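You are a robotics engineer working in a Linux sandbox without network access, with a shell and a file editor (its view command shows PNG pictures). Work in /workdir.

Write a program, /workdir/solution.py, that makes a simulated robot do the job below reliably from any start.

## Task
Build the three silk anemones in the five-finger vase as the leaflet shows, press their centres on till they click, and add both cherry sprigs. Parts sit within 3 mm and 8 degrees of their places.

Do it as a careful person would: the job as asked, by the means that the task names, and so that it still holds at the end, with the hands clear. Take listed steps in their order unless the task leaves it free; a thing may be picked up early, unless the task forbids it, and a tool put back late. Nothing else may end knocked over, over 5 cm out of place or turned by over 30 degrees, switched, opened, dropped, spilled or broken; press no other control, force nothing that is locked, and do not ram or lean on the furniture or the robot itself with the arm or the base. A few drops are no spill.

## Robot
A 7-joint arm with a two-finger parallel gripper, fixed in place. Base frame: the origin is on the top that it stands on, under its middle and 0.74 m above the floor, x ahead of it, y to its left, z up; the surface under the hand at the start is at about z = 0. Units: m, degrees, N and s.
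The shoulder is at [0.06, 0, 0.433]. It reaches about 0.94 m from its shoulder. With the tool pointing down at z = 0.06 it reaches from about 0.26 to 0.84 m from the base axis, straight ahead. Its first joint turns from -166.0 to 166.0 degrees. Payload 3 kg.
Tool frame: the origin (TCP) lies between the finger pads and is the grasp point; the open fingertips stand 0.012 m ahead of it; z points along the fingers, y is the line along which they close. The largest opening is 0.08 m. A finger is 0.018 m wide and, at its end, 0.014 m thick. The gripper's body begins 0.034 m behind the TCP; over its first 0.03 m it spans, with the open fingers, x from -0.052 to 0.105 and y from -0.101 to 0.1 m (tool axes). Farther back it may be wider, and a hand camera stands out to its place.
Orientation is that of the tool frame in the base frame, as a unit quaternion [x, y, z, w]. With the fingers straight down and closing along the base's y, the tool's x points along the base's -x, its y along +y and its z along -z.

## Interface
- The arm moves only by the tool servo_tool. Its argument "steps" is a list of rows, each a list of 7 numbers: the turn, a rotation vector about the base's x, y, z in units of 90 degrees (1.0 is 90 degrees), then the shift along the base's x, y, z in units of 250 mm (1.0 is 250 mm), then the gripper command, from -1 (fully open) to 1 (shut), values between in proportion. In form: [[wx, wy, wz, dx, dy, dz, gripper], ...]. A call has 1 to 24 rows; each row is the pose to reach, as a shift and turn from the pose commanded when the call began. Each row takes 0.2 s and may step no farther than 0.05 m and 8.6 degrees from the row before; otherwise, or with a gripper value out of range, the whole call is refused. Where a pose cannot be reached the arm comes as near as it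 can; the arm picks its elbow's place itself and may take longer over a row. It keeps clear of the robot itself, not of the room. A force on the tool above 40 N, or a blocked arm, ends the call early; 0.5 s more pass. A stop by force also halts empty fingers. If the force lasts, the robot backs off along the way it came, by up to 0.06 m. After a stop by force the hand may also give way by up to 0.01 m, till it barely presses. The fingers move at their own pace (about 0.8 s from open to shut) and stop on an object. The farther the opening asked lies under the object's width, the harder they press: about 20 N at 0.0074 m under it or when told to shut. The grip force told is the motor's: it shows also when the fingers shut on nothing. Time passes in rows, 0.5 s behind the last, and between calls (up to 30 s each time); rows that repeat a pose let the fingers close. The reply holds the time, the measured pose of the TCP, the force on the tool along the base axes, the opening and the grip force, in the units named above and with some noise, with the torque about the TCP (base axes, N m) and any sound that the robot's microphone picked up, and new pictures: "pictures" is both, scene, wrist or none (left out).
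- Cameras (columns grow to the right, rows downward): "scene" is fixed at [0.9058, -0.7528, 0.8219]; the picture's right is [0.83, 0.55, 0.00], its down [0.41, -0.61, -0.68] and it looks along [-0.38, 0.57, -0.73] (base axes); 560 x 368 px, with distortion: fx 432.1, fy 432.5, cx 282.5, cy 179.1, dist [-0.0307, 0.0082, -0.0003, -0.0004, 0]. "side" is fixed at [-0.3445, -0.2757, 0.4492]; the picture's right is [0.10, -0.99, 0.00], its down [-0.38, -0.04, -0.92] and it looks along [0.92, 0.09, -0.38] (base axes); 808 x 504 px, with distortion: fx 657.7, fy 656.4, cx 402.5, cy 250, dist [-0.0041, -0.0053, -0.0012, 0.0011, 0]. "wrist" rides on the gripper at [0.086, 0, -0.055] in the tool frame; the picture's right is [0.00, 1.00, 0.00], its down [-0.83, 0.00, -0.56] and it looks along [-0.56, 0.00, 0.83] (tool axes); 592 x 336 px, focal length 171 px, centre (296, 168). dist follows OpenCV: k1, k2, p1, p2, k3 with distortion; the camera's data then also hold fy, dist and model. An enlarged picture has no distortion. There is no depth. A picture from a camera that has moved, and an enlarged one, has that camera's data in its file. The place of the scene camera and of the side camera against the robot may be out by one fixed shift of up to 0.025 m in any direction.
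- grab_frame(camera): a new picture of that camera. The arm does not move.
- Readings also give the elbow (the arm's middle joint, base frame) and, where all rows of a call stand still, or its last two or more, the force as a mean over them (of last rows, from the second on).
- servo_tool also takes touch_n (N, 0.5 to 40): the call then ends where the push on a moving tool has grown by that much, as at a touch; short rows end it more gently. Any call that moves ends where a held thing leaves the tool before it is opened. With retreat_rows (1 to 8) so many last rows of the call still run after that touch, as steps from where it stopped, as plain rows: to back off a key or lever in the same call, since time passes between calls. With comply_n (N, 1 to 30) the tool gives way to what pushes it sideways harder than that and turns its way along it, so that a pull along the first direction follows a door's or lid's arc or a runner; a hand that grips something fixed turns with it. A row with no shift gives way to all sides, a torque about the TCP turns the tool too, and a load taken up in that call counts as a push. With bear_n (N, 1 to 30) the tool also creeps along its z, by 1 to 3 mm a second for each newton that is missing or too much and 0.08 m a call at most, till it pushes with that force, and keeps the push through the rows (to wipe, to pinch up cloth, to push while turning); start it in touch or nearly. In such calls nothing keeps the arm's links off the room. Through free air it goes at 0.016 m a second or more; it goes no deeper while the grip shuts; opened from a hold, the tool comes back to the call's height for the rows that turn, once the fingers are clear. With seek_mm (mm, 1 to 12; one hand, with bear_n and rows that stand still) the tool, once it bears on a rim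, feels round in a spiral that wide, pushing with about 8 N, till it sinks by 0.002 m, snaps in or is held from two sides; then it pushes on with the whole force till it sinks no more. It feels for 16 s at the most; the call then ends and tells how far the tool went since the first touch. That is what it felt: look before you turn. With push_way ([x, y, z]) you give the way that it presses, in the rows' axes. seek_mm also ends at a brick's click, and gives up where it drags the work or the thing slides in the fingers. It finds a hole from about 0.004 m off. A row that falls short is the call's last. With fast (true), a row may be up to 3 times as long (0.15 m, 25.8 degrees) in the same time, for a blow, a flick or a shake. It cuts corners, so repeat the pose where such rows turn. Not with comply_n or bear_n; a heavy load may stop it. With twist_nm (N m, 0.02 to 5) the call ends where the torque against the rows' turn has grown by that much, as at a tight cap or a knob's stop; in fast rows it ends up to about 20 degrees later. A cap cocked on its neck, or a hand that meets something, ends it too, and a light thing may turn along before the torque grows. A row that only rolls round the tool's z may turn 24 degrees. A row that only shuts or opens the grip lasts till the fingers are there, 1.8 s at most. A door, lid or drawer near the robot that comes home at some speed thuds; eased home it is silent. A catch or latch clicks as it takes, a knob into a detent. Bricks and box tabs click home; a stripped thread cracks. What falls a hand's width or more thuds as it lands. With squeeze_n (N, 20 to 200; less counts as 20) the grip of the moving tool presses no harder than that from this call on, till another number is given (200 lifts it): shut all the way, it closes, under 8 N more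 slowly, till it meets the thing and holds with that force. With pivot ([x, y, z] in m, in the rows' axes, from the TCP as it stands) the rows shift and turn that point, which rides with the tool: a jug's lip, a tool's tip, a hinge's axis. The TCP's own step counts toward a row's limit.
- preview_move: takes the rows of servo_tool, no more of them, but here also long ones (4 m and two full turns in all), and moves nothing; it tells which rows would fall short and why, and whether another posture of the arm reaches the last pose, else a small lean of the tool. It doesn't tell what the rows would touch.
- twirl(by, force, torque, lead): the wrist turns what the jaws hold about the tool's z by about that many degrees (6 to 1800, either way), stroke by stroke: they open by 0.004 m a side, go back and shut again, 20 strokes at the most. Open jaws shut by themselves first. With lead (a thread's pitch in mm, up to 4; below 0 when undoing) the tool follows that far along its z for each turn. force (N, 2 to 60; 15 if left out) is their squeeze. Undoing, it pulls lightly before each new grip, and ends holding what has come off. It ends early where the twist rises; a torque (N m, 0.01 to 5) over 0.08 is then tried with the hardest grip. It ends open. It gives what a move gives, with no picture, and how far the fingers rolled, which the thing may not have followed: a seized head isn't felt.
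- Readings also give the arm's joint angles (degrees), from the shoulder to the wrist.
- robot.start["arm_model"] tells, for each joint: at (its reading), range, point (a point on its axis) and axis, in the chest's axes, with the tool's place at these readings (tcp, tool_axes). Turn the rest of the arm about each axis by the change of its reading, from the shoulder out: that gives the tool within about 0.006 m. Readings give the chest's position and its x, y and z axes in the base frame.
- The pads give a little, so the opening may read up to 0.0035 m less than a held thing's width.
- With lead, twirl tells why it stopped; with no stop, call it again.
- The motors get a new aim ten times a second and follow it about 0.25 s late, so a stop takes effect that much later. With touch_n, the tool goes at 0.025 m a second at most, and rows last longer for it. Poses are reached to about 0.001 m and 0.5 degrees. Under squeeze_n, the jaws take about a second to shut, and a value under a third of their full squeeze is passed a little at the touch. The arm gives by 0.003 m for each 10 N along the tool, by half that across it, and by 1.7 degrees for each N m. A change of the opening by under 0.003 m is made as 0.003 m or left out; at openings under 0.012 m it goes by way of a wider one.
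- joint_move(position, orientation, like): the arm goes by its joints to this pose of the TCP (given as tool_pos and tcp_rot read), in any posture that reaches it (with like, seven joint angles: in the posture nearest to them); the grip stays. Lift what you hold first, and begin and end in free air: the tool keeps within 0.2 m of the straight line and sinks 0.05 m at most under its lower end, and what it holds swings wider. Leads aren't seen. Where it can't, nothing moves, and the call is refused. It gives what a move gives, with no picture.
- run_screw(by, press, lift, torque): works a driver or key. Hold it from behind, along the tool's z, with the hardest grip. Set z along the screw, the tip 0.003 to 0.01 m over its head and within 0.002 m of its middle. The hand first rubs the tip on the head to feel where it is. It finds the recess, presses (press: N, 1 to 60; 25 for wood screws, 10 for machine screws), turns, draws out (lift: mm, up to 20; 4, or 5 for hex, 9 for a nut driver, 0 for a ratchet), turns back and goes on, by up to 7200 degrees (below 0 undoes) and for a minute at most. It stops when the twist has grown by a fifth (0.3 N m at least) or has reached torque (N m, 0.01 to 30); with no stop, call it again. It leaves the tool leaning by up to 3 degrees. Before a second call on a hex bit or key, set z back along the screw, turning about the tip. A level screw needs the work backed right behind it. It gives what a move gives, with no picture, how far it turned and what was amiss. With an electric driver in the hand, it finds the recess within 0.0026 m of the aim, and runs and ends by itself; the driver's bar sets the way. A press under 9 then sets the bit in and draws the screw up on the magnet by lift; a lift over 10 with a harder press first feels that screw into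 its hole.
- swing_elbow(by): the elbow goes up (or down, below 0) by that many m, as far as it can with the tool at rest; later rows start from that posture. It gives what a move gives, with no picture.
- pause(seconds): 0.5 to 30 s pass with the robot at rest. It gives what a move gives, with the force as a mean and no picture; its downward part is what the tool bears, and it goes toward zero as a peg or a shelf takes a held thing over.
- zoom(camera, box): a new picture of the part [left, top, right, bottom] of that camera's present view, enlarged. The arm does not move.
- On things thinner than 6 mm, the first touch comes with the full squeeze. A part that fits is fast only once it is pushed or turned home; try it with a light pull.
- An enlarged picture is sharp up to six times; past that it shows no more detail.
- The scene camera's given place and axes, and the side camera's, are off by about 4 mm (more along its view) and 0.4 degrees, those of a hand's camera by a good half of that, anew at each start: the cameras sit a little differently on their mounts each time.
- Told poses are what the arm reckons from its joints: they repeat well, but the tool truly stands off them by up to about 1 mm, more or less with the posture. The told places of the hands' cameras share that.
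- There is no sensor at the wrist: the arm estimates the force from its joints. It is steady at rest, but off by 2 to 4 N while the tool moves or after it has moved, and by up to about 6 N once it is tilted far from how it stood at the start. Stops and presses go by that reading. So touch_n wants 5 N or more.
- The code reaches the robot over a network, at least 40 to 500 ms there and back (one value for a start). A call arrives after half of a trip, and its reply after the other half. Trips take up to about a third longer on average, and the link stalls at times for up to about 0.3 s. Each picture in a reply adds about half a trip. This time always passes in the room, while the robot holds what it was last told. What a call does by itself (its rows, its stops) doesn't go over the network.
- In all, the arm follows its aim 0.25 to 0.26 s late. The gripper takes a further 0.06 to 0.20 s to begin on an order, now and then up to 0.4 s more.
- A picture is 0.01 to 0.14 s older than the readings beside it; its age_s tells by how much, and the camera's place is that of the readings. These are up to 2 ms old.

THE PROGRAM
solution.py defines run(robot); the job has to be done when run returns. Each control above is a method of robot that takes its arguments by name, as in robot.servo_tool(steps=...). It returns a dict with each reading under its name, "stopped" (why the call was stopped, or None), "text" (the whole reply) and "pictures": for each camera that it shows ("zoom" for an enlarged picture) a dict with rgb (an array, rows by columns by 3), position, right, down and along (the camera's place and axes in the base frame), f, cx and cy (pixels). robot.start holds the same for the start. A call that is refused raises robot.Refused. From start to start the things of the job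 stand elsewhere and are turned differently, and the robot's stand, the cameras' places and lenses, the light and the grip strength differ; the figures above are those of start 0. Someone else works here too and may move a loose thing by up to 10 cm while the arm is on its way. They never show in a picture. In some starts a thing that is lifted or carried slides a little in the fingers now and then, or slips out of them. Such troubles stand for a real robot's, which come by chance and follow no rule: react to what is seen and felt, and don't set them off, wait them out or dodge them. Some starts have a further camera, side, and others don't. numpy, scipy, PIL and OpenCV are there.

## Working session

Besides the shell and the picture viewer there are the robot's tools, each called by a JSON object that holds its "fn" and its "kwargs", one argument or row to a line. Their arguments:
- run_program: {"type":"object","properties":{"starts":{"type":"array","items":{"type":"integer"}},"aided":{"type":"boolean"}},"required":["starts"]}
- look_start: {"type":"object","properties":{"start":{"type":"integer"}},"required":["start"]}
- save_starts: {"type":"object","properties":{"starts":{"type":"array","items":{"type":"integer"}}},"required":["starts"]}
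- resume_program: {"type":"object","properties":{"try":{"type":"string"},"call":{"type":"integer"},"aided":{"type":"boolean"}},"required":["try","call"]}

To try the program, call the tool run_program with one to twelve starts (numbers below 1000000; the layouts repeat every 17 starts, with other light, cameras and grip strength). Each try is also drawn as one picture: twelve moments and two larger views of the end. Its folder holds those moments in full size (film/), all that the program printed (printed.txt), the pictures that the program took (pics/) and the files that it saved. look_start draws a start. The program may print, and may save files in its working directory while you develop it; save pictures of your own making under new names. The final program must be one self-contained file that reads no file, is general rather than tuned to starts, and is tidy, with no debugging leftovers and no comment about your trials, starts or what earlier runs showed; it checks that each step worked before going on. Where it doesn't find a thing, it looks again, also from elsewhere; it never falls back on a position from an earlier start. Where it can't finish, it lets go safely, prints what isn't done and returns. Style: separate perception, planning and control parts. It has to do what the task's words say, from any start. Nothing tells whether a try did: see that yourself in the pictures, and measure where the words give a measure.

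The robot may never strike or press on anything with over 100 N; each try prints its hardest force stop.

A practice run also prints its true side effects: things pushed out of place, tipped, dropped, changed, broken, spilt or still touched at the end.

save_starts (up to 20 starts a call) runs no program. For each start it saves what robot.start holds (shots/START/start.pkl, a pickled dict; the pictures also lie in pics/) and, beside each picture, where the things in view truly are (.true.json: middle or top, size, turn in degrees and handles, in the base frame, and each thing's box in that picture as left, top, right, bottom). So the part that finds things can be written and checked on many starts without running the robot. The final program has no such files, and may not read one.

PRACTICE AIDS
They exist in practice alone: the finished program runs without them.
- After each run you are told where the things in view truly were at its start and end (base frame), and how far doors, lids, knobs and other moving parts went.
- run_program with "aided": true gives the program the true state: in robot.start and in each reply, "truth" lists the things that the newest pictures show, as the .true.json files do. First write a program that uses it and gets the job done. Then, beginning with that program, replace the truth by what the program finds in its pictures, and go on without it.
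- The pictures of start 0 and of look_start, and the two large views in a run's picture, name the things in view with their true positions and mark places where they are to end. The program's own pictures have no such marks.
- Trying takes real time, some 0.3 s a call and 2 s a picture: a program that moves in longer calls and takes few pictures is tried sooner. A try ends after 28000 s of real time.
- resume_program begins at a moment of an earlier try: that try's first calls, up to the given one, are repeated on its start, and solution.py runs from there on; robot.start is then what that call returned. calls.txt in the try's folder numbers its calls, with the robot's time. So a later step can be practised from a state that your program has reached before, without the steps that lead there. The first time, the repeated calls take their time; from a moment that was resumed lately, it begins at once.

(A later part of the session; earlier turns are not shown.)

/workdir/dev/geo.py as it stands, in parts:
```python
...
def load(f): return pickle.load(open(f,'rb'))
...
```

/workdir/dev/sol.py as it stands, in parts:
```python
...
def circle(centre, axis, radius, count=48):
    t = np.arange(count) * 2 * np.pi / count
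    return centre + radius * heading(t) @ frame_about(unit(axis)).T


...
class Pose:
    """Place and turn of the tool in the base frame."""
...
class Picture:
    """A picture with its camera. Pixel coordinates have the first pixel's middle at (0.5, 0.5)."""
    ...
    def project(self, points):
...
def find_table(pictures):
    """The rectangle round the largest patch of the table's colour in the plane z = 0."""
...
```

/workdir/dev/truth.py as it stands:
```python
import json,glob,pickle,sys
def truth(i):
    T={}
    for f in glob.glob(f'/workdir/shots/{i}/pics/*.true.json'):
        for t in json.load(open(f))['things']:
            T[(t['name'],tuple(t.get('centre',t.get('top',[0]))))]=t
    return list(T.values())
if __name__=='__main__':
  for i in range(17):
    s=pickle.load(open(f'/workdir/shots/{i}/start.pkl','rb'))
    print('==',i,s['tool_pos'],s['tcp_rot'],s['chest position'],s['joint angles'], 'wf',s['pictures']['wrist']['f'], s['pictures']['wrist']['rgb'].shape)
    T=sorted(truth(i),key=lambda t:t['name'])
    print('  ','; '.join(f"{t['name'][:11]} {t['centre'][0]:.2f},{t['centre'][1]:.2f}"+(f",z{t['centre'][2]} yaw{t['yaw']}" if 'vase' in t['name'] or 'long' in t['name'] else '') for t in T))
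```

{"fn": "run_program", "kwargs": {
  "starts": [0,1,2,3,4,5],
  "aided": true
}}

```text
start 0: the program ran to its end; ended at 15 s after 12 calls; force stops 0; side effects: none; picture: runs/007_start0/film.png
truly, at the start (base frame, m): five-finger vase middle [0.414, -0.091, 0.04], turned 113.0 degrees; short flower stem middle [0.116, -0.239, 0.065], turned -5.0 degrees; calyx middle [0.28, -0.115, 0.005], turned -140.0 degrees; large petal ring middle [0.663, -0.184, 0.009], turned -86.0 degrees; small petal ring middle [0.807, -0.299, 0.008], turned -158.0 degrees; long flower stem middle [0.247, -0.25, 0.083], turned -5.0 degrees; calyx middle [0.473, -0.255, 0.005], turned -57.0 degrees; large petal ring middle [0.787, -0.162, 0.009], turned 142.0 degrees; small petal ring middle [0.585, -0.229, 0.008], turned 93.0 degrees; short flower stem middle [0.16, -0.243, 0.065], turned -5.0 degrees; calyx middle [0.35, -0.257, 0.005], turned 139.0 degrees; large petal ring middle [0.692, -0.359, 0.009], turned 139.0 degrees; small petal ring middle [0.496, -0.336, 0.008], turned 37.0 degrees; cherry blossom sprig middle [0.291, -0.254, 0.063], turned -5.0 degrees; cherry blossom sprig middle [0.203, -0.247, 0.063], turned -5.0 degrees; flower centre middle [0.53, -0.238, 0.01], turned 74.0 degrees
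truly, at the end (base frame, m): five-finger vase middle [0.414, -0.091, 0.04], turned 113.0 degrees; short flower stem middle [0.116, -0.239, 0.065], turned -5.0 degrees; calyx middle [0.28, -0.115, 0.005], turned -140.0 degrees; large petal ring middle [0.663, -0.184, 0.009], turned -86.0 degrees; small petal ring middle [0.807, -0.299, 0.008], turned -158.0 degrees; long flower stem middle [0.247, -0.25, 0.083], turned -5.0 degrees; calyx middle [0.473, -0.255, 0.005], turned -57.0 degrees; large petal ring middle [0.787, -0.162, 0.009], turned 142.0 degrees; small petal ring middle [0.585, -0.229, 0.008], turned 93.0 degrees; short flower stem middle [0.16, -0.243, 0.065], turned -5.0 degrees; calyx middle [0.35, -0.257, 0.005], turned 139.0 degrees; large petal ring middle [0.692, -0.359, 0.009], turned 139.0 degrees; small petal ring middle [0.496, -0.336, 0.008], turned 37.0 degrees; cherry blossom sprig middle [0.291, -0.254, 0.063], turned -5.0 degrees; cherry blossom sprig middle [0.203, -0.247, 0.063], turned -5.0 degrees; flower centre middle [0.53, -0.238, 0.01], turned 74.0 degrees

start 1: the program ran to its end; ended at 11 s after 12 calls; force stops 0; side effects: none; picture: runs/007_start1/film.png
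truly, at the start (base frame, m): five-finger vase middle [0.527, -0.178, 0.04], turned 122.0 degrees; short flower stem middle [0.84, -0.119, 0.065], turned 180.0 degrees; calyx middle [0.826, -0.023, 0.005], turned 94.0 degrees; large petal ring middle [0.206, -0.119, 0.009], turned 138.0 degrees; small petal ring middle [0.374, 0.047, 0.008], turned 127.0 degrees; long flower stem middle [0.708, -0.119, 0.083], turned 180.0 degrees; calyx middle [0.82, -0.178, 0.005], turned 41.0 degrees; large petal ring middle [0.197, 0.006, 0.009], turned -102.0 degrees; small petal ring middle [0.552, 0.063, 0.008], turned -147.0 degrees; short flower stem middle [0.796, -0.119, 0.065], turned 180.0 degrees; calyx middle [0.562, -0.024, 0.005], turned -31.0 degrees; large petal ring middle [0.327, -0.071, 0.009], turned -178.0 degrees; small petal ring middle [0.291, 0.007, 0.008], turned -23.0 degrees; cherry blossom sprig middle [0.664, -0.119, 0.063], turned 180.0 degrees; cherry blossom sprig middle [0.752, -0.119, 0.063], turned 180.0 degrees; flower centre middle [0.783, 0.046, 0.01], turned -27.0 degrees
truly, at the end (base frame, m): five-finger vase middle [0.527, -0.178, 0.04], turned 122.0 degrees; short flower stem middle [0.84, -0.119, 0.065], turned 180.0 degrees; calyx middle [0.826, -0.023, 0.005], turned 94.0 degrees; large petal ring middle [0.206, -0.119, 0.009], turned 138.0 degrees; small petal ring middle [0.374, 0.047, 0.008], turned 127.0 degrees; long flower stem middle [0.708, -0.119, 0.083], turned 180.0 degrees; calyx middle [0.82, -0.178, 0.005], turned 41.0 degrees; large petal ring middle [0.197, 0.006, 0.009], turned -102.0 degrees; small petal ring middle [0.552, 0.063, 0.008], turned -147.0 degrees; short flower stem middle [0.796, -0.119,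 0.065], turned 180.0 degrees; calyx middle [0.562, -0.024, 0.005], turned -31.0 degrees; large petal ring middle [0.327, -0.071, 0.009], turned -178.0 degrees; small petal ring middle [0.291, 0.007, 0.008], turned -23.0 degrees; cherry blossom sprig middle [0.664, -0.119, 0.063], turned 180.0 degrees; cherry blossom sprig middle [0.752, -0.119, 0.063], turned 180.0 degrees; flower centre middle [0.783, 0.046, 0.01], turned -27.0 degrees

start 2: the program ran to its end; ended at 18 s after 12 calls; force stops 0; side effects: none; picture: runs/007_start2/film.png
truly, at the start (base frame, m): five-finger vase middle [0.394, -0.279, 0.04], turned -91.0 degrees; short flower stem middle [0.103, -0.203, 0.065], turned -3.0 degrees; calyx middle [0.229, -0.283, 0.005], turned 49.0 degrees; large petal ring middle [0.532, -0.12, 0.009], turned -122.0 degrees; small petal ring middle [0.597, -0.25, 0.008], turned 172.0 degrees; long flower stem middle [0.235, -0.21, 0.083], turned -3.0 degrees; calyx middle [0.13, -0.344, 0.005], turned -156.0 degrees; large petal ring middle [0.726, -0.169, 0.009], turned -130.0 degrees; small petal ring middle [0.732, -0.269, 0.008], turned -138.0 degrees; short flower stem middle [0.147, -0.205, 0.065], turned -3.0 degrees; calyx middle [0.185, -0.002, 0.005], turned 78.0 degrees; large petal ring middle [0.407, -0.093, 0.009], turned 93.0 degrees; small petal ring middle [0.515, -0.341, 0.008], turned 140.0 degrees; cherry blossom sprig middle [0.279, -0.212, 0.063], turned -3.0 degrees; cherry blossom sprig middle [0.191, -0.208, 0.063], turned -3.0 degrees; flower centre middle [0.49, -0.239, 0.01], turned -149.0 degrees
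truly, at the end (base frame, m): five-finger vase middle [0.394, -0.279, 0.04], turned -91.0 degrees; short flower stem middle [0.103, -0.203, 0.065], turned -3.0 degrees; calyx middle [0.229, -0.283, 0.005], turned 49.0 degrees; large petal ring middle [0.532, -0.12, 0.009], turned -122.0 degrees; small petal ring middle [0.597, -0.25, 0.008], turned 172.0 degrees; long flower stem middle [0.235, -0.21, 0.083], turned -3.0 degrees; calyx middle [0.13, -0.344, 0.005], turned -156.0 degrees; large petal ring middle [0.726, -0.169, 0.009], turned -130.0 degrees; small petal ring middle [0.732, -0.269, 0.008], turned -138.0 degrees; short flower stem middle [0.147, -0.205, 0.065], turned -3.0 degrees; calyx middle [0.185, -0.002, 0.005], turned 78.0 degrees; large petal ring middle [0.407, -0.093, 0.009], turned 93.0 degrees; small petal ring middle [0.515, -0.341, 0.008], turned 140.0 degrees; cherry blossom sprig middle [0.279, -0.212, 0.063], turned -3.0 degrees; cherry blossom sprig middle [0.191, -0.208, 0.063], turned -3.0 degrees; flower centre middle [0.49, -0.239, 0.01], turned -149.0 degrees

start 3: the program ran to its end; ended at 17 s after 13 calls; force stops 0; side effects: none; picture: runs/007_start3/film.png
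truly, at the start (base frame, m): five-finger vase middle [0.451, -0.011, 0.04], turned 95.0 degrees; short flower stem middle [0.177, -0.204, 0.065], turned 20.0 degrees; calyx middle [0.298, -0.323, 0.005], turned -109.0 degrees; large petal ring middle [0.776, -0.167, 0.009], turned -113.0 degrees; small petal ring middle [0.55, -0.08, 0.008], turned 34.0 degrees; long flower stem middle [0.301, -0.159, 0.083], turned 20.0 degrees; calyx middle [0.349, -0.073, 0.005], turned 171.0 degrees; large petal ring middle [0.551, -0.211, 0.009], turned -157.0 degrees; small petal ring middle [0.424, -0.167, 0.008], turned 7.0 degrees; short flower stem middle [0.218, -0.189, 0.065], turned 20.0 degrees; calyx middle [0.207, -0.267, 0.005], turned -12.0 degrees; large petal ring middle [0.387, -0.312, 0.009], turned -149.0 degrees; small petal ring middle [0.637, -0.308, 0.008], turned -49.0 degrees; cherry blossom sprig middle [0.342, -0.144, 0.063], turned 20.0 degrees; cherry blossom sprig middle [0.259, -0.174, 0.063], turned 20.0 degrees; flower centre middle [0.326, 0.001, 0.01], turned -124.0 degrees
truly, at the end (base frame, m): five-finger vase middle [0.451, -0.011, 0.04], turned 95.0 degrees; short flower stem middle [0.177, -0.204, 0.065], turned 20.0 degrees; calyx middle [0.298, -0.323, 0.005], turned -109.0 degrees; large petal ring middle [0.776, -0.167, 0.009], turned -113.0 degrees; small petal ring middle [0.55, -0.08, 0.008], turned 34.0 degrees; long flower stem middle [0.301, -0.159, 0.083], turned 20.0 degrees; calyx middle [0.349, -0.073, 0.005], turned 171.0 degrees; large petal ring middle [0.551, -0.211, 0.009], turned -157.0 degrees; small petal ring middle [0.424, -0.167, 0.008], turned 7.0 degrees; short flower stem middle [0.218, -0.189, 0.065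], turned 20.0 degrees; calyx middle [0.207, -0.267, 0.005], turned -12.0 degrees; large petal ring middle [0.387, -0.312, 0.009], turned -149.0 degrees; small petal ring middle [0.637, -0.308, 0.008], turned -49.0 degrees; cherry blossom sprig middle [0.342, -0.144, 0.063], turned 20.0 degrees; cherry blossom sprig middle [0.259, -0.174, 0.063], turned 20.0 degrees; flower centre middle [0.326, 0.001, 0.01], turned -124.0 degrees

start 4: the program ran to its end; ended at 13 s after 12 calls; force stops 0; side effects: none; picture: runs/007_start4/film.png
truly, at the start (base frame, m): five-finger vase middle [0.524, 0.069, 0.04], turned -89.0 degrees; short flower stem middle [0.234, 0.014, 0.065], turned 0.0 degrees; calyx middle [0.334, 0.136, 0.005], turned -132.0 degrees; large petal ring middle [0.53, -0.134, 0.009], turned 62.0 degrees; small petal ring middle [0.797, 0.07, 0.008], turned -19.0 degrees; long flower stem middle [0.366, 0.014, 0.083], turned 0.0 degrees; calyx middle [0.401, -0.047, 0.005], turned 44.0 degrees; large petal ring middle [0.741, -0.072, 0.009], turned -73.0 degrees; small petal ring middle [0.635, -0.186, 0.008], turned -16.0 degrees; short flower stem middle [0.278, 0.014, 0.065], turned 0.0 degrees; calyx middle [0.242, -0.127, 0.005], turned 87.0 degrees; large petal ring middle [0.884, -0.168, 0.009], turned -155.0 degrees; small petal ring middle [0.866, 0.02, 0.008], turned -88.0 degrees; cherry blossom sprig middle [0.41, 0.014, 0.063], turned 0.0 degrees; cherry blossom sprig middle [0.322, 0.014, 0.063], turned 0.0 degrees; flower centre middle [0.391, -0.098, 0.01], turned 17.0 degrees
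truly, at the end (base frame, m): five-finger vase middle [0.524, 0.069, 0.04], turned -89.0 degrees; short flower stem middle [0.234, 0.014, 0.065], turned 0.0 degrees; calyx middle [0.334, 0.136, 0.005], turned -132.0 degrees; large petal ring middle [0.53, -0.134, 0.009], turned 62.0 degrees; small petal ring middle [0.797, 0.07, 0.008], turned -19.0 degrees; long flower stem middle [0.366, 0.014, 0.083], turned 0.0 degrees; calyx middle [0.401, -0.047, 0.005], turned 44.0 degrees; large petal ring middle [0.741, -0.072, 0.009], turned -73.0 degrees; small petal ring middle [0.635, -0.186, 0.008], turned -16.0 degrees; short flower stem middle [0.278, 0.014, 0.065], turned 0.0 degrees; calyx middle [0.242, -0.127, 0.005], turned 87.0 degrees; large petal ring middle [0.884, -0.168, 0.009], turned -155.0 degrees; small petal ring middle [0.866, 0.02, 0.008], turned -88.0 degrees; cherry blossom sprig middle [0.41, 0.014, 0.063], turned 0.0 degrees; cherry blossom sprig middle [0.322, 0.014, 0.063], turned 0.0 degrees; flower centre middle [0.391, -0.098, 0.01], turned 17.0 degrees

start 5: the program ran to its end; ended at 11 s after 12 calls; force stops 0; side effects: none; picture: runs/007_start5/film.png
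truly, at the start (base frame, m): five-finger vase middle [0.572, 0.391, 0.04], turned -49.0 degrees; short flower stem middle [0.181, 0.083, 0.065], turned 30.0 degrees; calyx middle [0.318, 0.044, 0.005], turned 102.0 degrees; large petal ring middle [0.689, 0.421, 0.009], turned -98.0 degrees; small petal ring middle [0.686, 0.248, 0.008], turned -158.0 degrees; long flower stem middle [0.296, 0.148, 0.083], turned 30.0 degrees; calyx middle [0.44, 0.047, 0.005], turned -94.0 degrees; large petal ring middle [0.579, 0.541, 0.009], turned -59.0 degrees; small petal ring middle [0.338, 0.278, 0.008], turned 43.0 degrees; short flower stem middle [0.22, 0.104, 0.065], turned 30.0 degrees; calyx middle [0.299, 0.334, 0.005], turned -136.0 degrees; large petal ring middle [0.61, 0.2, 0.009], turned 40.0 degrees; small petal ring middle [0.782, 0.344, 0.008], turned 53.0 degrees; cherry blossom sprig middle [0.334, 0.169, 0.063], turned 30.0 degrees; cherry blossom sprig middle [0.258, 0.126, 0.063], turned 30.0 degrees; flower centre middle [0.327, -0.09, 0.01], turned -104.0 degrees
truly, at the end (base frame, m): five-finger vase middle [0.572, 0.391, 0.04], turned -49.0 degrees; short flower stem middle [0.181, 0.083, 0.065], turned 30.0 degrees; calyx middle [0.318, 0.044, 0.005], turned 102.0 degrees; large petal ring middle [0.689, 0.421, 0.009], turned -98.0 degrees; small petal ring middle [0.686, 0.248, 0.008], turned -158.0 degrees; long flower stem middle [0.296, 0.148, 0.083], turned 30.0 degrees; calyx middle [0.44, 0.047, 0.005], turned -94.0 degrees; large petal ring middle [0.579, 0.541, 0.009], turned -59.0 degrees; small petal ring middle [0.338, 0.278, 0.008], turned 43.0 degrees; short flower stem middle [0.22, 0.104, 0.065], turned 30.0 degrees;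 calyx middle [0.299, 0.334, 0.005], turned -136.0 degrees; large petal ring middle [0.61, 0.2, 0.009], turned 40.0 degrees; small petal ring middle [0.782, 0.344, 0.008], turned 53.0 degrees; cherry blossom sprig middle [0.334, 0.169, 0.063], turned 30.0 degrees; cherry blossom sprig middle [0.258, 0.126, 0.063], turned 30.0 degrees; flower centre middle [0.327, -0.09, 0.01], turned -104.0 degrees
```

{"fn": "run_program", "kwargs": {
  "starts": [6,7,8,9,10,11,12,13,14,15,16],
  "aided": true
}}

```text
start 6: the program ran to its end; ended at 16 s after 14 calls; force stops 0; side effects: none; picture: runs/008_start6/film.png
truly, at the start (base frame, m): five-finger vase middle [0.36, -0.308, 0.04], turned -93.0 degrees; short flower stem middle [-0.067, -0.206, 0.065], turned 7.0 degrees; calyx middle [0.306, -0.057, 0.005], turned -26.0 degrees; large petal ring middle [0.62, -0.384, 0.009], turned 157.0 degrees; small petal ring middle [0.702, -0.188, 0.008], turned 69.0 degrees; long flower stem middle [0.064, -0.189, 0.083], turned 7.0 degrees; calyx middle [-0.16, -0.267, 0.005], turned -148.0 degrees; large petal ring middle [0.557, -0.27, 0.009], turned -47.0 degrees; small petal ring middle [0.202, -0.333, 0.008], turned -43.0 degrees; short flower stem middle [-0.023, -0.2, 0.065], turned 7.0 degrees; calyx middle [0.129, -0.357, 0.005], turned 97.0 degrees; large petal ring middle [0.196, -0.216, 0.009], turned -28.0 degrees; small petal ring middle [0.759, -0.309, 0.008], turned -6.0 degrees; cherry blossom sprig middle [0.108, -0.183, 0.063], turned 7.0 degrees; cherry blossom sprig middle [0.021, -0.194, 0.063], turned 7.0 degrees; flower centre middle [0.186, -0.085, 0.01], turned 162.0 degrees
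truly, at the end (base frame, m): five-finger vase middle [0.36, -0.308, 0.04], turned -93.0 degrees; short flower stem middle [-0.067, -0.206, 0.065], turned 7.0 degrees; calyx middle [0.306, -0.057, 0.005], turned -26.0 degrees; large petal ring middle [0.62, -0.384, 0.009], turned 157.0 degrees; small petal ring middle [0.702, -0.188, 0.008], turned 69.0 degrees; long flower stem middle [0.064, -0.189, 0.083], turned 7.0 degrees; calyx middle [-0.16, -0.267, 0.005], turned -148.0 degrees; large petal ring middle [0.557, -0.27, 0.009], turned -47.0 degrees; small petal ring middle [0.202, -0.333, 0.008], turned -43.0 degrees; short flower stem middle [-0.023, -0.2, 0.065], turned 7.0 degrees; calyx middle [0.129, -0.357, 0.005], turned 97.0 degrees; large petal ring middle [0.196, -0.216, 0.009], turned -28.0 degrees; small petal ring middle [0.759, -0.309, 0.008], turned -6.0 degrees; cherry blossom sprig middle [0.108, -0.183, 0.063], turned 7.0 degrees; cherry blossom sprig middle [0.021, -0.194, 0.063], turned 7.0 degrees; flower centre middle [0.186, -0.085, 0.01], turned 162.0 degrees

start 7: the program ran to its end; ended at 15 s after 12 calls; force stops 0; side effects: none; picture: runs/008_start7/film.png
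truly, at the start (base frame, m): five-finger vase middle [0.379, -0.204, 0.04], turned 11.0 degrees; short flower stem middle [0.028, -0.207, 0.065], turned 5.0 degrees; calyx middle [0.217, -0.377, 0.005], turned 62.0 degrees; large petal ring middle [0.55, -0.301, 0.009], turned 158.0 degrees; small petal ring middle [0.43, -0.317, 0.008], turned -92.0 degrees; long flower stem middle [0.159, -0.195, 0.083], turned 5.0 degrees; calyx middle [0.532, -0.215, 0.005], turned 90.0 degrees; large petal ring middle [0.819, -0.333, 0.009], turned 98.0 degrees; small petal ring middle [0.709, -0.339, 0.008], turned -122.0 degrees; short flower stem middle [0.071, -0.203, 0.065], turned 5.0 degrees; calyx middle [0.228, -0.303, 0.005], turned -101.0 degrees; large petal ring middle [0.456, -0.09, 0.009], turned -132.0 degrees; small petal ring middle [0.673, -0.132, 0.008], turned 64.0 degrees; cherry blossom sprig middle [0.203, -0.191, 0.063], turned 5.0 degrees; cherry blossom sprig middle [0.115, -0.199, 0.063], turned 5.0 degrees; flower centre middle [0.234, -0.064, 0.01], turned 138.0 degrees
truly, at the end (base frame, m): five-finger vase middle [0.379, -0.204, 0.04], turned 11.0 degrees; short flower stem middle [0.028, -0.207, 0.065], turned 5.0 degrees; calyx middle [0.217, -0.377, 0.005], turned 62.0 degrees; large petal ring middle [0.55, -0.301, 0.009], turned 158.0 degrees; small petal ring middle [0.43, -0.317, 0.008], turned -92.0 degrees; long flower stem middle [0.159, -0.195, 0.083], turned 5.0 degrees; calyx middle [0.532, -0.215, 0.005], turned 90.0 degrees; large petal ring middle [0.819, -0.333, 0.009], turned 98.0 degrees; small petal ring middle [0.709, -0.339, 0.008], turned -122.0 degrees; short flower stem middle [0.071, -0.203, 0.065], turned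 5.0 degrees; calyx middle [0.228, -0.303, 0.005], turned -101.0 degrees; large petal ring middle [0.456, -0.09, 0.009], turned -132.0 degrees; small petal ring middle [0.673, -0.132, 0.008], turned 64.0 degrees; cherry blossom sprig middle [0.203, -0.191, 0.063], turned 5.0 degrees; cherry blossom sprig middle [0.115, -0.199, 0.063], turned 5.0 degrees; flower centre middle [0.234, -0.064, 0.01], turned 138.0 degrees

start 8: the program ran to its end; ended at 21 s after 13 calls; force stops 0; side effects: none; picture: runs/008_start8/film.png
truly, at the start (base frame, m): five-finger vase middle [0.46, -0.08, 0.04], turned 13.0 degrees; short flower stem middle [0.186, 0.076, 0.065], turned -10.0 degrees; calyx middle [0.308, -0.212, 0.005], turned -22.0 degrees; large petal ring middle [0.696, -0.239, 0.009], turned -39.0 degrees; small petal ring middle [0.648, -0.141, 0.008], turned -94.0 degrees; long flower stem middle [0.316, 0.053, 0.083], turned -10.0 degrees; calyx middle [0.102, -0.146, 0.005], turned -22.0 degrees; large petal ring middle [0.644, -0.022, 0.009], turned 116.0 degrees; small petal ring middle [0.59, -0.227, 0.008], turned -52.0 degrees; short flower stem middle [0.23, 0.068, 0.065], turned -10.0 degrees; calyx middle [0.185, -0.189, 0.005], turned 167.0 degrees; large petal ring middle [0.456, -0.24, 0.009], turned 122.0 degrees; small petal ring middle [0.794, -0.255, 0.008], turned -44.0 degrees; cherry blossom sprig middle [0.359, 0.045, 0.063], turned -10.0 degrees; cherry blossom sprig middle [0.273, 0.061, 0.063], turned -10.0 degrees; flower centre middle [0.375, -0.174, 0.01], turned -166.0 degrees
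truly, at the end (base frame, m): five-finger vase middle [0.46, -0.08, 0.04], turned 13.0 degrees; short flower stem middle [0.186, 0.076, 0.065], turned -10.0 degrees; calyx middle [0.308, -0.212, 0.005], turned -22.0 degrees; large petal ring middle [0.696, -0.239, 0.009], turned -39.0 degrees; small petal ring middle [0.648, -0.141, 0.008], turned -94.0 degrees; long flower stem middle [0.316, 0.053, 0.083], turned -10.0 degrees; calyx middle [0.102, -0.146, 0.005], turned -22.0 degrees; large petal ring middle [0.644, -0.022, 0.009], turned 116.0 degrees; small petal ring middle [0.59, -0.227, 0.008], turned -52.0 degrees; short flower stem middle [0.23, 0.068, 0.065], turned -10.0 degrees; calyx middle [0.185, -0.189, 0.005], turned 167.0 degrees; large petal ring middle [0.456, -0.24, 0.009], turned 122.0 degrees; small petal ring middle [0.794, -0.255, 0.008], turned -44.0 degrees; cherry blossom sprig middle [0.359, 0.045, 0.063], turned -10.0 degrees; cherry blossom sprig middle [0.273, 0.061, 0.063], turned -10.0 degrees; flower centre middle [0.375, -0.174, 0.01], turned -166.0 degrees

start 9: the program ran to its end; ended at 13 s after 12 calls; force stops 0; side effects: none; picture: runs/008_start9/film.png
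truly, at the start (base frame, m): five-finger vase middle [0.439, -0.241, 0.04], turned -9.0 degrees; short flower stem middle [0.092, -0.161, 0.065], turned -1.0 degrees; calyx middle [0.285, -0.36, 0.005], turned 35.0 degrees; large petal ring middle [0.672, -0.285, 0.009], turned 131.0 degrees; small petal ring middle [0.796, -0.104, 0.008], turned 151.0 degrees; long flower stem middle [0.224, -0.163, 0.083], turned -1.0 degrees; calyx middle [0.284, -0.303, 0.005], turned 5.0 degrees; large petal ring middle [0.79, -0.262, 0.009], turned -111.0 degrees; small petal ring middle [0.576, -0.402, 0.008], turned -72.0 degrees; short flower stem middle [0.136, -0.161, 0.065], turned -1.0 degrees; calyx middle [0.339, -0.116, 0.005], turned 26.0 degrees; large petal ring middle [0.393, -0.367, 0.009], turned -87.0 degrees; small petal ring middle [0.423, -0.075, 0.008], turned -43.0 degrees; cherry blossom sprig middle [0.268, -0.164, 0.063], turned -1.0 degrees; cherry blossom sprig middle [0.18, -0.162, 0.063], turned -1.0 degrees; flower centre middle [0.233, -0.03, 0.01], turned -40.0 degrees
truly, at the end (base frame, m): five-finger vase middle [0.439, -0.241, 0.04], turned -9.0 degrees; short flower stem middle [0.092, -0.161, 0.065], turned -1.0 degrees; calyx middle [0.285, -0.36, 0.005], turned 35.0 degrees; large petal ring middle [0.672, -0.285, 0.009], turned 131.0 degrees; small petal ring middle [0.796, -0.104, 0.008], turned 151.0 degrees; long flower stem middle [0.224, -0.163, 0.083], turned -1.0 degrees; calyx middle [0.284, -0.303, 0.005], turned 5.0 degrees; large petal ring middle [0.79, -0.262, 0.009], turned -111.0 degrees; small petal ring middle [0.576, -0.402, 0.008], turned -72.0 degrees; short flower stem middle [0.136, -0.161, 0.065], turned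 -1.0 degrees; calyx middle [0.339, -0.116, 0.005], turned 26.0 degrees; large petal ring middle [0.393, -0.367, 0.009], turned -87.0 degrees; small petal ring middle [0.423, -0.075, 0.008], turned -43.0 degrees; cherry blossom sprig middle [0.268, -0.164, 0.063], turned -1.0 degrees; cherry blossom sprig middle [0.18, -0.162, 0.063], turned -1.0 degrees; flower centre middle [0.233, -0.03, 0.01], turned -40.0 degrees

start 10: the program ran to its end; ended at 20 s after 13 calls; force stops 0; side effects: none; picture: runs/008_start10/film.png
truly, at the start (base frame, m): five-finger vase middle [0.484, -0.325, 0.04], turned -4.0 degrees; short flower stem middle [0.076, -0.246, 0.065], turned 12.0 degrees; calyx middle [0.338, -0.371, 0.005], turned -2.0 degrees; large petal ring middle [0.658, -0.273, 0.009], turned -142.0 degrees; small petal ring middle [0.677, -0.129, 0.008], turned -82.0 degrees; long flower stem middle [0.205, -0.219, 0.083], turned 12.0 degrees; calyx middle [0.036, -0.309, 0.005], turned 66.0 degrees; large petal ring middle [0.782, -0.306, 0.009], turned 91.0 degrees; small petal ring middle [0.872, -0.162, 0.008], turned 174.0 degrees; short flower stem middle [0.119, -0.237, 0.065], turned 12.0 degrees; calyx middle [0.239, -0.344, 0.005], turned 27.0 degrees; large petal ring middle [0.539, -0.142, 0.009], turned 56.0 degrees; small petal ring middle [0.695, -0.375, 0.008], turned 29.0 degrees; cherry blossom sprig middle [0.248, -0.21, 0.063], turned 12.0 degrees; cherry blossom sprig middle [0.162, -0.228, 0.063], turned 12.0 degrees; flower centre middle [0.444, -0.248, 0.01], turned -46.0 degrees
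truly, at the end (base frame, m): five-finger vase middle [0.484, -0.325, 0.04], turned -4.0 degrees; short flower stem middle [0.076, -0.246, 0.065], turned 12.0 degrees; calyx middle [0.338, -0.371, 0.005], turned -2.0 degrees; large petal ring middle [0.658, -0.273, 0.009], turned -142.0 degrees; small petal ring middle [0.677, -0.129, 0.008], turned -82.0 degrees; long flower stem middle [0.205, -0.219, 0.083], turned 12.0 degrees; calyx middle [0.036, -0.309, 0.005], turned 66.0 degrees; large petal ring middle [0.782, -0.306, 0.009], turned 91.0 degrees; small petal ring middle [0.872, -0.162, 0.008], turned 174.0 degrees; short flower stem middle [0.119, -0.237, 0.065], turned 12.0 degrees; calyx middle [0.239, -0.344, 0.005], turned 27.0 degrees; large petal ring middle [0.539, -0.142, 0.009], turned 56.0 degrees; small petal ring middle [0.695, -0.375, 0.008], turned 29.0 degrees; cherry blossom sprig middle [0.248, -0.21, 0.063], turned 12.0 degrees; cherry blossom sprig middle [0.162, -0.228, 0.063], turned 12.0 degrees; flower centre middle [0.444, -0.248, 0.01], turned -46.0 degrees

start 11: the program ran to its end; ended at 16 s after 13 calls; force stops 0; side effects: none; picture: runs/008_start11/film.png
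truly, at the start (base frame, m): five-finger vase middle [0.374, -0.292, 0.04], turned 168.0 degrees; short flower stem middle [0.153, -0.191, 0.065], turned 0.0 degrees; calyx middle [0.095, -0.279, 0.005], turned -75.0 degrees; large petal ring middle [0.753, -0.262, 0.009], turned 31.0 degrees; small petal ring middle [0.776, -0.405, 0.008], turned -158.0 degrees; long flower stem middle [0.285, -0.192, 0.083], turned 0.0 degrees; calyx middle [0.205, -0.257, 0.005], turned -62.0 degrees; large petal ring middle [0.641, -0.284, 0.009], turned 137.0 degrees; small petal ring middle [0.514, -0.404, 0.008], turned 149.0 degrees; short flower stem middle [0.197, -0.192, 0.065], turned 0.0 degrees; calyx middle [0.169, -0.386, 0.005], turned -54.0 degrees; large petal ring middle [0.52, -0.098, 0.009], turned 62.0 degrees; small petal ring middle [0.624, -0.191, 0.008], turned -138.0 degrees; cherry blossom sprig middle [0.329, -0.192, 0.063], turned 0.0 degrees; cherry blossom sprig middle [0.241, -0.192, 0.063], turned 0.0 degrees; flower centre middle [0.149, -0.269, 0.01], turned 140.0 degrees
truly, at the end (base frame, m): five-finger vase middle [0.374, -0.292, 0.04], turned 168.0 degrees; short flower stem middle [0.153, -0.191, 0.065], turned 0.0 degrees; calyx middle [0.095, -0.279, 0.005], turned -75.0 degrees; large petal ring middle [0.753, -0.262, 0.009], turned 31.0 degrees; small petal ring middle [0.776, -0.405, 0.008], turned -158.0 degrees; long flower stem middle [0.285, -0.192, 0.083], turned 0.0 degrees; calyx middle [0.205, -0.257, 0.005], turned -62.0 degrees; large petal ring middle [0.641, -0.284, 0.009], turned 137.0 degrees; small petal ring middle [0.514, -0.404, 0.008], turned 149.0 degrees; short flower stem middle [0.197, -0.192, 0.065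], turned 0.0 degrees; calyx middle [0.169, -0.386, 0.005], turned -54.0 degrees; large petal ring middle [0.52, -0.098, 0.009], turned 62.0 degrees; small petal ring middle [0.624, -0.191, 0.008], turned -138.0 degrees; cherry blossom sprig middle [0.329, -0.192, 0.063], turned 0.0 degrees; cherry blossom sprig middle [0.241, -0.192, 0.063], turned 0.0 degrees; flower centre middle [0.149, -0.269, 0.01], turned 140.0 degrees

start 12: the program ran to its end; ended at 18 s after 12 calls; force stops 0; side effects: none; picture: runs/008_start12/film.png
truly, at the start (base frame, m): five-finger vase middle [0.394, -0.004, 0.04], turned -79.0 degrees; short flower stem middle [0.066, -0.169, 0.065], turned -6.0 degrees; calyx middle [0.233, -0.265, 0.005], turned 31.0 degrees; large petal ring middle [0.76, -0.308, 0.009], turned -168.0 degrees; small petal ring middle [0.532, -0.364, 0.008], turned -27.0 degrees; long flower stem middle [0.197, -0.183, 0.083], turned -6.0 degrees; calyx middle [0.3, -0.049, 0.005], turned 120.0 degrees; large petal ring middle [0.605, -0.223, 0.009], turned -90.0 degrees; small petal ring middle [0.859, -0.165, 0.008], turned 72.0 degrees; short flower stem middle [0.11, -0.174, 0.065], turned -6.0 degrees; calyx middle [0.428, -0.216, 0.005], turned 77.0 degrees; large petal ring middle [0.702, -0.198, 0.009], turned 120.0 degrees; small petal ring middle [0.607, -0.298, 0.008], turned -11.0 degrees; cherry blossom sprig middle [0.241, -0.187, 0.063], turned -6.0 degrees; cherry blossom sprig middle [0.153, -0.178, 0.063], turned -6.0 degrees; flower centre middle [0.343, -0.338, 0.01], turned -145.0 degrees
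truly, at the end (base frame, m): five-finger vase middle [0.394, -0.004, 0.04], turned -79.0 degrees; short flower stem middle [0.066, -0.169, 0.065], turned -6.0 degrees; calyx middle [0.233, -0.265, 0.005], turned 31.0 degrees; large petal ring middle [0.76, -0.308, 0.009], turned -168.0 degrees; small petal ring middle [0.532, -0.364, 0.008], turned -27.0 degrees; long flower stem middle [0.197, -0.183, 0.083], turned -6.0 degrees; calyx middle [0.3, -0.049, 0.005], turned 120.0 degrees; large petal ring middle [0.605, -0.223, 0.009], turned -90.0 degrees; small petal ring middle [0.859, -0.165, 0.008], turned 72.0 degrees; short flower stem middle [0.11, -0.174, 0.065], turned -6.0 degrees; calyx middle [0.428, -0.216, 0.005], turned 77.0 degrees; large petal ring middle [0.702, -0.198, 0.009], turned 120.0 degrees; small petal ring middle [0.607, -0.298, 0.008], turned -11.0 degrees; cherry blossom sprig middle [0.241, -0.187, 0.063], turned -6.0 degrees; cherry blossom sprig middle [0.153, -0.178, 0.063], turned -6.0 degrees; flower centre middle [0.343, -0.338, 0.01], turned -145.0 degrees

start 13: the program ran to its end; ended at 19 s after 13 calls; force stops 0; side effects: none; picture: runs/008_start13/film.png
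truly, at the start (base frame, m): five-finger vase middle [0.36, -0.176, 0.04], turned 97.0 degrees; short flower stem middle [0.042, -0.283, 0.065], turned 14.0 degrees; calyx middle [0.361, -0.374, 0.005], turned -121.0 degrees; large petal ring middle [0.667, -0.127, 0.009], turned 27.0 degrees; small petal ring middle [0.502, -0.379, 0.008], turned 118.0 degrees; long flower stem middle [0.17, -0.252, 0.083], turned 14.0 degrees; calyx middle [0.174, -0.364, 0.005], turned 1.0 degrees; large petal ring middle [0.663, -0.351, 0.009], turned 67.0 degrees; small petal ring middle [0.863, -0.17, 0.008], turned -2.0 degrees; short flower stem middle [0.084, -0.273, 0.065], turned 14.0 degrees; calyx middle [0.11, -0.426, 0.005], turned -16.0 degrees; large petal ring middle [0.554, -0.275, 0.009], turned 66.0 degrees; small petal ring middle [0.77, -0.321, 0.008], turned -69.0 degrees; cherry blossom sprig middle [0.213, -0.241, 0.063], turned 14.0 degrees; cherry blossom sprig middle [0.127, -0.262, 0.063], turned 14.0 degrees; flower centre middle [0.192, -0.076, 0.01], turned 106.0 degrees
truly, at the end (base frame, m): five-finger vase middle [0.36, -0.176, 0.04], turned 97.0 degrees; short flower stem middle [0.042, -0.283, 0.065], turned 14.0 degrees; calyx middle [0.361, -0.374, 0.005], turned -121.0 degrees; large petal ring middle [0.667, -0.127, 0.009], turned 27.0 degrees; small petal ring middle [0.502, -0.379, 0.008], turned 118.0 degrees; long flower stem middle [0.17, -0.252, 0.083], turned 14.0 degrees; calyx middle [0.174, -0.364, 0.005], turned 1.0 degrees; large petal ring middle [0.663, -0.351, 0.009], turned 67.0 degrees; small petal ring middle [0.863, -0.17, 0.008], turned -2.0 degrees; short flower stem middle [0.084, -0.273, 0.065], turned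 14.0 degrees; calyx middle [0.11, -0.426, 0.005], turned -16.0 degrees; large petal ring middle [0.554, -0.275, 0.009], turned 66.0 degrees; small petal ring middle [0.77, -0.321, 0.008], turned -69.0 degrees; cherry blossom sprig middle [0.213, -0.241, 0.063], turned 14.0 degrees; cherry blossom sprig middle [0.127, -0.262, 0.063], turned 14.0 degrees; flower centre middle [0.192, -0.076, 0.01], turned 106.0 degrees

start 14: the program ran to its end; ended at 15 s after 12 calls; force stops 0; side effects: none; picture: runs/008_start14/film.png
truly, at the start (base frame, m): five-finger vase middle [0.393, -0.195, 0.04], turned -180.0 degrees; short flower stem middle [0.064, -0.153, 0.065], turned -6.0 degrees; calyx middle [-0.019, -0.188, 0.005], turned 17.0 degrees; large petal ring middle [0.403, -0.397, 0.009], turned -15.0 degrees; small petal ring middle [0.716, -0.273, 0.008], turned -37.0 degrees; long flower stem middle [0.195, -0.167, 0.083], turned -6.0 degrees; calyx middle [0.394, -0.096, 0.005], turned 112.0 degrees; large petal ring middle [0.831, -0.208, 0.009], turned 25.0 degrees; small petal ring middle [0.556, -0.246, 0.008], turned -12.0 degrees; short flower stem middle [0.108, -0.157, 0.065], turned -6.0 degrees; calyx middle [0.271, -0.408, 0.005], turned 153.0 degrees; large petal ring middle [0.559, -0.361, 0.009], turned 108.0 degrees; small petal ring middle [0.748, -0.403, 0.008], turned -32.0 degrees; cherry blossom sprig middle [0.239, -0.171, 0.063], turned -6.0 degrees; cherry blossom sprig middle [0.152, -0.162, 0.063], turned -6.0 degrees; flower centre middle [0.188, -0.034, 0.01], turned 127.0 degrees
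truly, at the end (base frame, m): five-finger vase middle [0.393, -0.195, 0.04], turned -180.0 degrees; short flower stem middle [0.064, -0.153, 0.065], turned -6.0 degrees; calyx middle [-0.019, -0.188, 0.005], turned 17.0 degrees; large petal ring middle [0.403, -0.397, 0.009], turned -15.0 degrees; small petal ring middle [0.716, -0.273, 0.008], turned -37.0 degrees; long flower stem middle [0.195, -0.167, 0.083], turned -6.0 degrees; calyx middle [0.394, -0.096, 0.005], turned 112.0 degrees; large petal ring middle [0.831, -0.208, 0.009], turned 25.0 degrees; small petal ring middle [0.556, -0.246, 0.008], turned -12.0 degrees; short flower stem middle [0.108, -0.157, 0.065], turned -6.0 degrees; calyx middle [0.271, -0.408, 0.005], turned 153.0 degrees; large petal ring middle [0.559, -0.361, 0.009], turned 108.0 degrees; small petal ring middle [0.748, -0.403, 0.008], turned -32.0 degrees; cherry blossom sprig middle [0.239, -0.171, 0.063], turned -6.0 degrees; cherry blossom sprig middle [0.152, -0.162, 0.063], turned -6.0 degrees; flower centre middle [0.188, -0.034, 0.01], turned 127.0 degrees

start 15: the program ran to its end; ended at 12 s after 12 calls; force stops 0; side effects: none; picture: runs/008_start15/film.png
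truly, at the start (base frame, m): five-finger vase middle [0.518, -0.197, 0.04], turned 92.0 degrees; short flower stem middle [0.202, -0.087, 0.065], turned -2.0 degrees; calyx middle [0.204, -0.268, 0.005], turned -54.0 degrees; large petal ring middle [0.804, -0.042, 0.009], turned 76.0 degrees; small petal ring middle [0.784, -0.195, 0.008], turned -163.0 degrees; long flower stem middle [0.334, -0.091, 0.083], turned -2.0 degrees; calyx middle [0.17, -0.323, 0.005], turned 99.0 degrees; large petal ring middle [0.701, -0.308, 0.009], turned -153.0 degrees; small petal ring middle [0.613, -0.296, 0.008], turned 94.0 degrees; short flower stem middle [0.246, -0.088, 0.065], turned -2.0 degrees; calyx middle [0.449, -0.021, 0.005], turned -33.0 degrees; large petal ring middle [0.64, -0.103, 0.009], turned -134.0 degrees; small petal ring middle [0.83, -0.128, 0.008], turned 2.0 degrees; cherry blossom sprig middle [0.378, -0.092, 0.063], turned -2.0 degrees; cherry blossom sprig middle [0.29, -0.089, 0.063], turned -2.0 degrees; flower centre middle [0.343, -0.23, 0.01], turned 26.0 degrees
truly, at the end (base frame, m): five-finger vase middle [0.518, -0.197, 0.04], turned 92.0 degrees; short flower stem middle [0.202, -0.087, 0.065], turned -2.0 degrees; calyx middle [0.204, -0.268, 0.005], turned -54.0 degrees; large petal ring middle [0.804, -0.042, 0.009], turned 76.0 degrees; small petal ring middle [0.784, -0.195, 0.008], turned -163.0 degrees; long flower stem middle [0.334, -0.091, 0.083], turned -2.0 degrees; calyx middle [0.17, -0.323, 0.005], turned 99.0 degrees; large petal ring middle [0.701, -0.308, 0.009], turned -153.0 degrees; small petal ring middle [0.613, -0.296, 0.008], turned 94.0 degrees; short flower stem middle [0.246, -0.088, 0.065],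 turned -2.0 degrees; calyx middle [0.449, -0.021, 0.005], turned -33.0 degrees; large petal ring middle [0.64, -0.103, 0.009], turned -134.0 degrees; small petal ring middle [0.83, -0.128, 0.008], turned 2.0 degrees; cherry blossom sprig middle [0.378, -0.092, 0.063], turned -2.0 degrees; cherry blossom sprig middle [0.29, -0.089, 0.063], turned -2.0 degrees; flower centre middle [0.343, -0.23, 0.01], turned 26.0 degrees

start 16: the program ran to its end; ended at 17 s after 13 calls; force stops 0; side effects: none; picture: runs/008_start16/film.png
truly, at the start (base frame, m): five-finger vase middle [0.485, 0.23, 0.04], turned -128.0 degrees; short flower stem middle [0.178, 0.106, 0.065], turned 41.0 degrees; calyx middle [0.291, 0.369, 0.005], turned 99.0 degrees; large petal ring middle [0.753, 0.411, 0.009], turned 48.0 degrees; small petal ring middle [0.685, 0.273, 0.008], turned -66.0 degrees; long flower stem middle [0.278, 0.193, 0.083], turned 41.0 degrees; calyx middle [0.314, 0.052, 0.005], turned -118.0 degrees; large petal ring middle [0.365, 0.296, 0.009], turned 8.0 degrees; small petal ring middle [0.612, 0.16, 0.008], turned 47.0 degrees; short flower stem middle [0.211, 0.135, 0.065], turned 41.0 degrees; calyx middle [0.308, -0.072, 0.005], turned 52.0 degrees; large petal ring middle [0.613, 0.505, 0.009], turned 91.0 degrees; small petal ring middle [0.58, 0.382, 0.008], turned -7.0 degrees; cherry blossom sprig middle [0.311, 0.222, 0.063], turned 41.0 degrees; cherry blossom sprig middle [0.244, 0.164, 0.063], turned 41.0 degrees; flower centre middle [0.475, 0.099, 0.01], turned -149.0 degrees
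truly, at the end (base frame, m): five-finger vase middle [0.485, 0.23, 0.04], turned -128.0 degrees; short flower stem middle [0.178, 0.106, 0.065], turned 41.0 degrees; calyx middle [0.291, 0.369, 0.005], turned 99.0 degrees; large petal ring middle [0.753, 0.411, 0.009], turned 48.0 degrees; small petal ring middle [0.685, 0.273, 0.008], turned -66.0 degrees; long flower stem middle [0.278, 0.193, 0.083], turned 41.0 degrees; calyx middle [0.314, 0.052, 0.005], turned -118.0 degrees; large petal ring middle [0.365, 0.296, 0.009], turned 8.0 degrees; small petal ring middle [0.612, 0.16, 0.008], turned 47.0 degrees; short flower stem middle [0.211, 0.135, 0.065], turned 41.0 degrees; calyx middle [0.308, -0.072, 0.005], turned 52.0 degrees; large petal ring middle [0.613, 0.505, 0.009], turned 91.0 degrees; small petal ring middle [0.58, 0.382, 0.008], turned -7.0 degrees; cherry blossom sprig middle [0.311, 0.222, 0.063], turned 41.0 degrees; cherry blossom sprig middle [0.244, 0.164, 0.063], turned 41.0 degrees; flower centre middle [0.475, 0.099, 0.01], turned -149.0 degrees
```

```bash
cd /workdir && for d in runs/007_start* runs/008_start*; do echo -n "$d: "; cat $d/printed.txt | tr '\n' ' ' | cut -c1-200; echo; done; cat > dev/data.py <<'E'
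import pickle,glob,sys,numpy as np,cv2,importlib
sys.path.insert(0,'/workdir/dev')
import sol as S
from truth import truth
def start(i): return pickle.load(open(f'/workdir/shots/{i}/start.pkl','rb'))
def survey(i):
    f=glob.glob(f'/workdir/runs/00[78]_start{i}/survey.pkl')[0]
    return [S.Picture(d,None,S.Pose(p,R),o) for d,p,R,o in pickle.load(open(f,'rb'))]
def table(i): return S.find_table([S.Picture(p) for k,p in start(i)['pictures'].items() if k!='side'])
def mont(ims,cols,scale=1,name='/workdir/dev/m.png'):
    ims=[cv2.resize(i,None,fx=scale,fy=scale,interpolation=cv2.INTER_AREA if scale<1 else cv2.INTER_CUBIC) if scale!=1 else i for i in ims]
    H=max(i.shape[0] for i in ims); W=max(i.shape[1] for i in ims)
    rows=(len(ims)+cols-1)//cols
    out=np.zeros((H*rows,W*cols,3),np.uint8)
    for k,i in enumerate(ims): out[k//cols*H:k//cols*H+i.shape[0],k%cols*W:k%cols*W+i.shape[1]]=i
    cv2.imwrite(name,out[:,:,::-1])
def dots(p,pts,im=None,col=(255,255,0),r=0):
    im=p.rgb.copy() if im is None else im
    for u,v in p.project(np.reshape(pts,(-1,3))):
        if abs(u)<1e4 and abs(v)<1e4: cv2.circle(im,(int(u),int(v)),r,col,1)
    return im
E
cd dev; python3 -c "
from data import *
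mont([p.rgb for i in (0,1) for p in survey(i)],3)
"
```

```text
runs/007_start0: 
runs/007_start1: 
runs/007_start2: 
runs/007_start3: 
runs/007_start4: 
runs/007_start5: 
runs/008_start10: 
runs/008_start11: 
runs/008_start12: 
runs/008_start13: 
runs/008_start14: 
runs/008_start15: 
runs/008_start16: 
runs/008_start6: 
runs/008_start7: 
runs/008_start8: 
runs/008_start9: 
```

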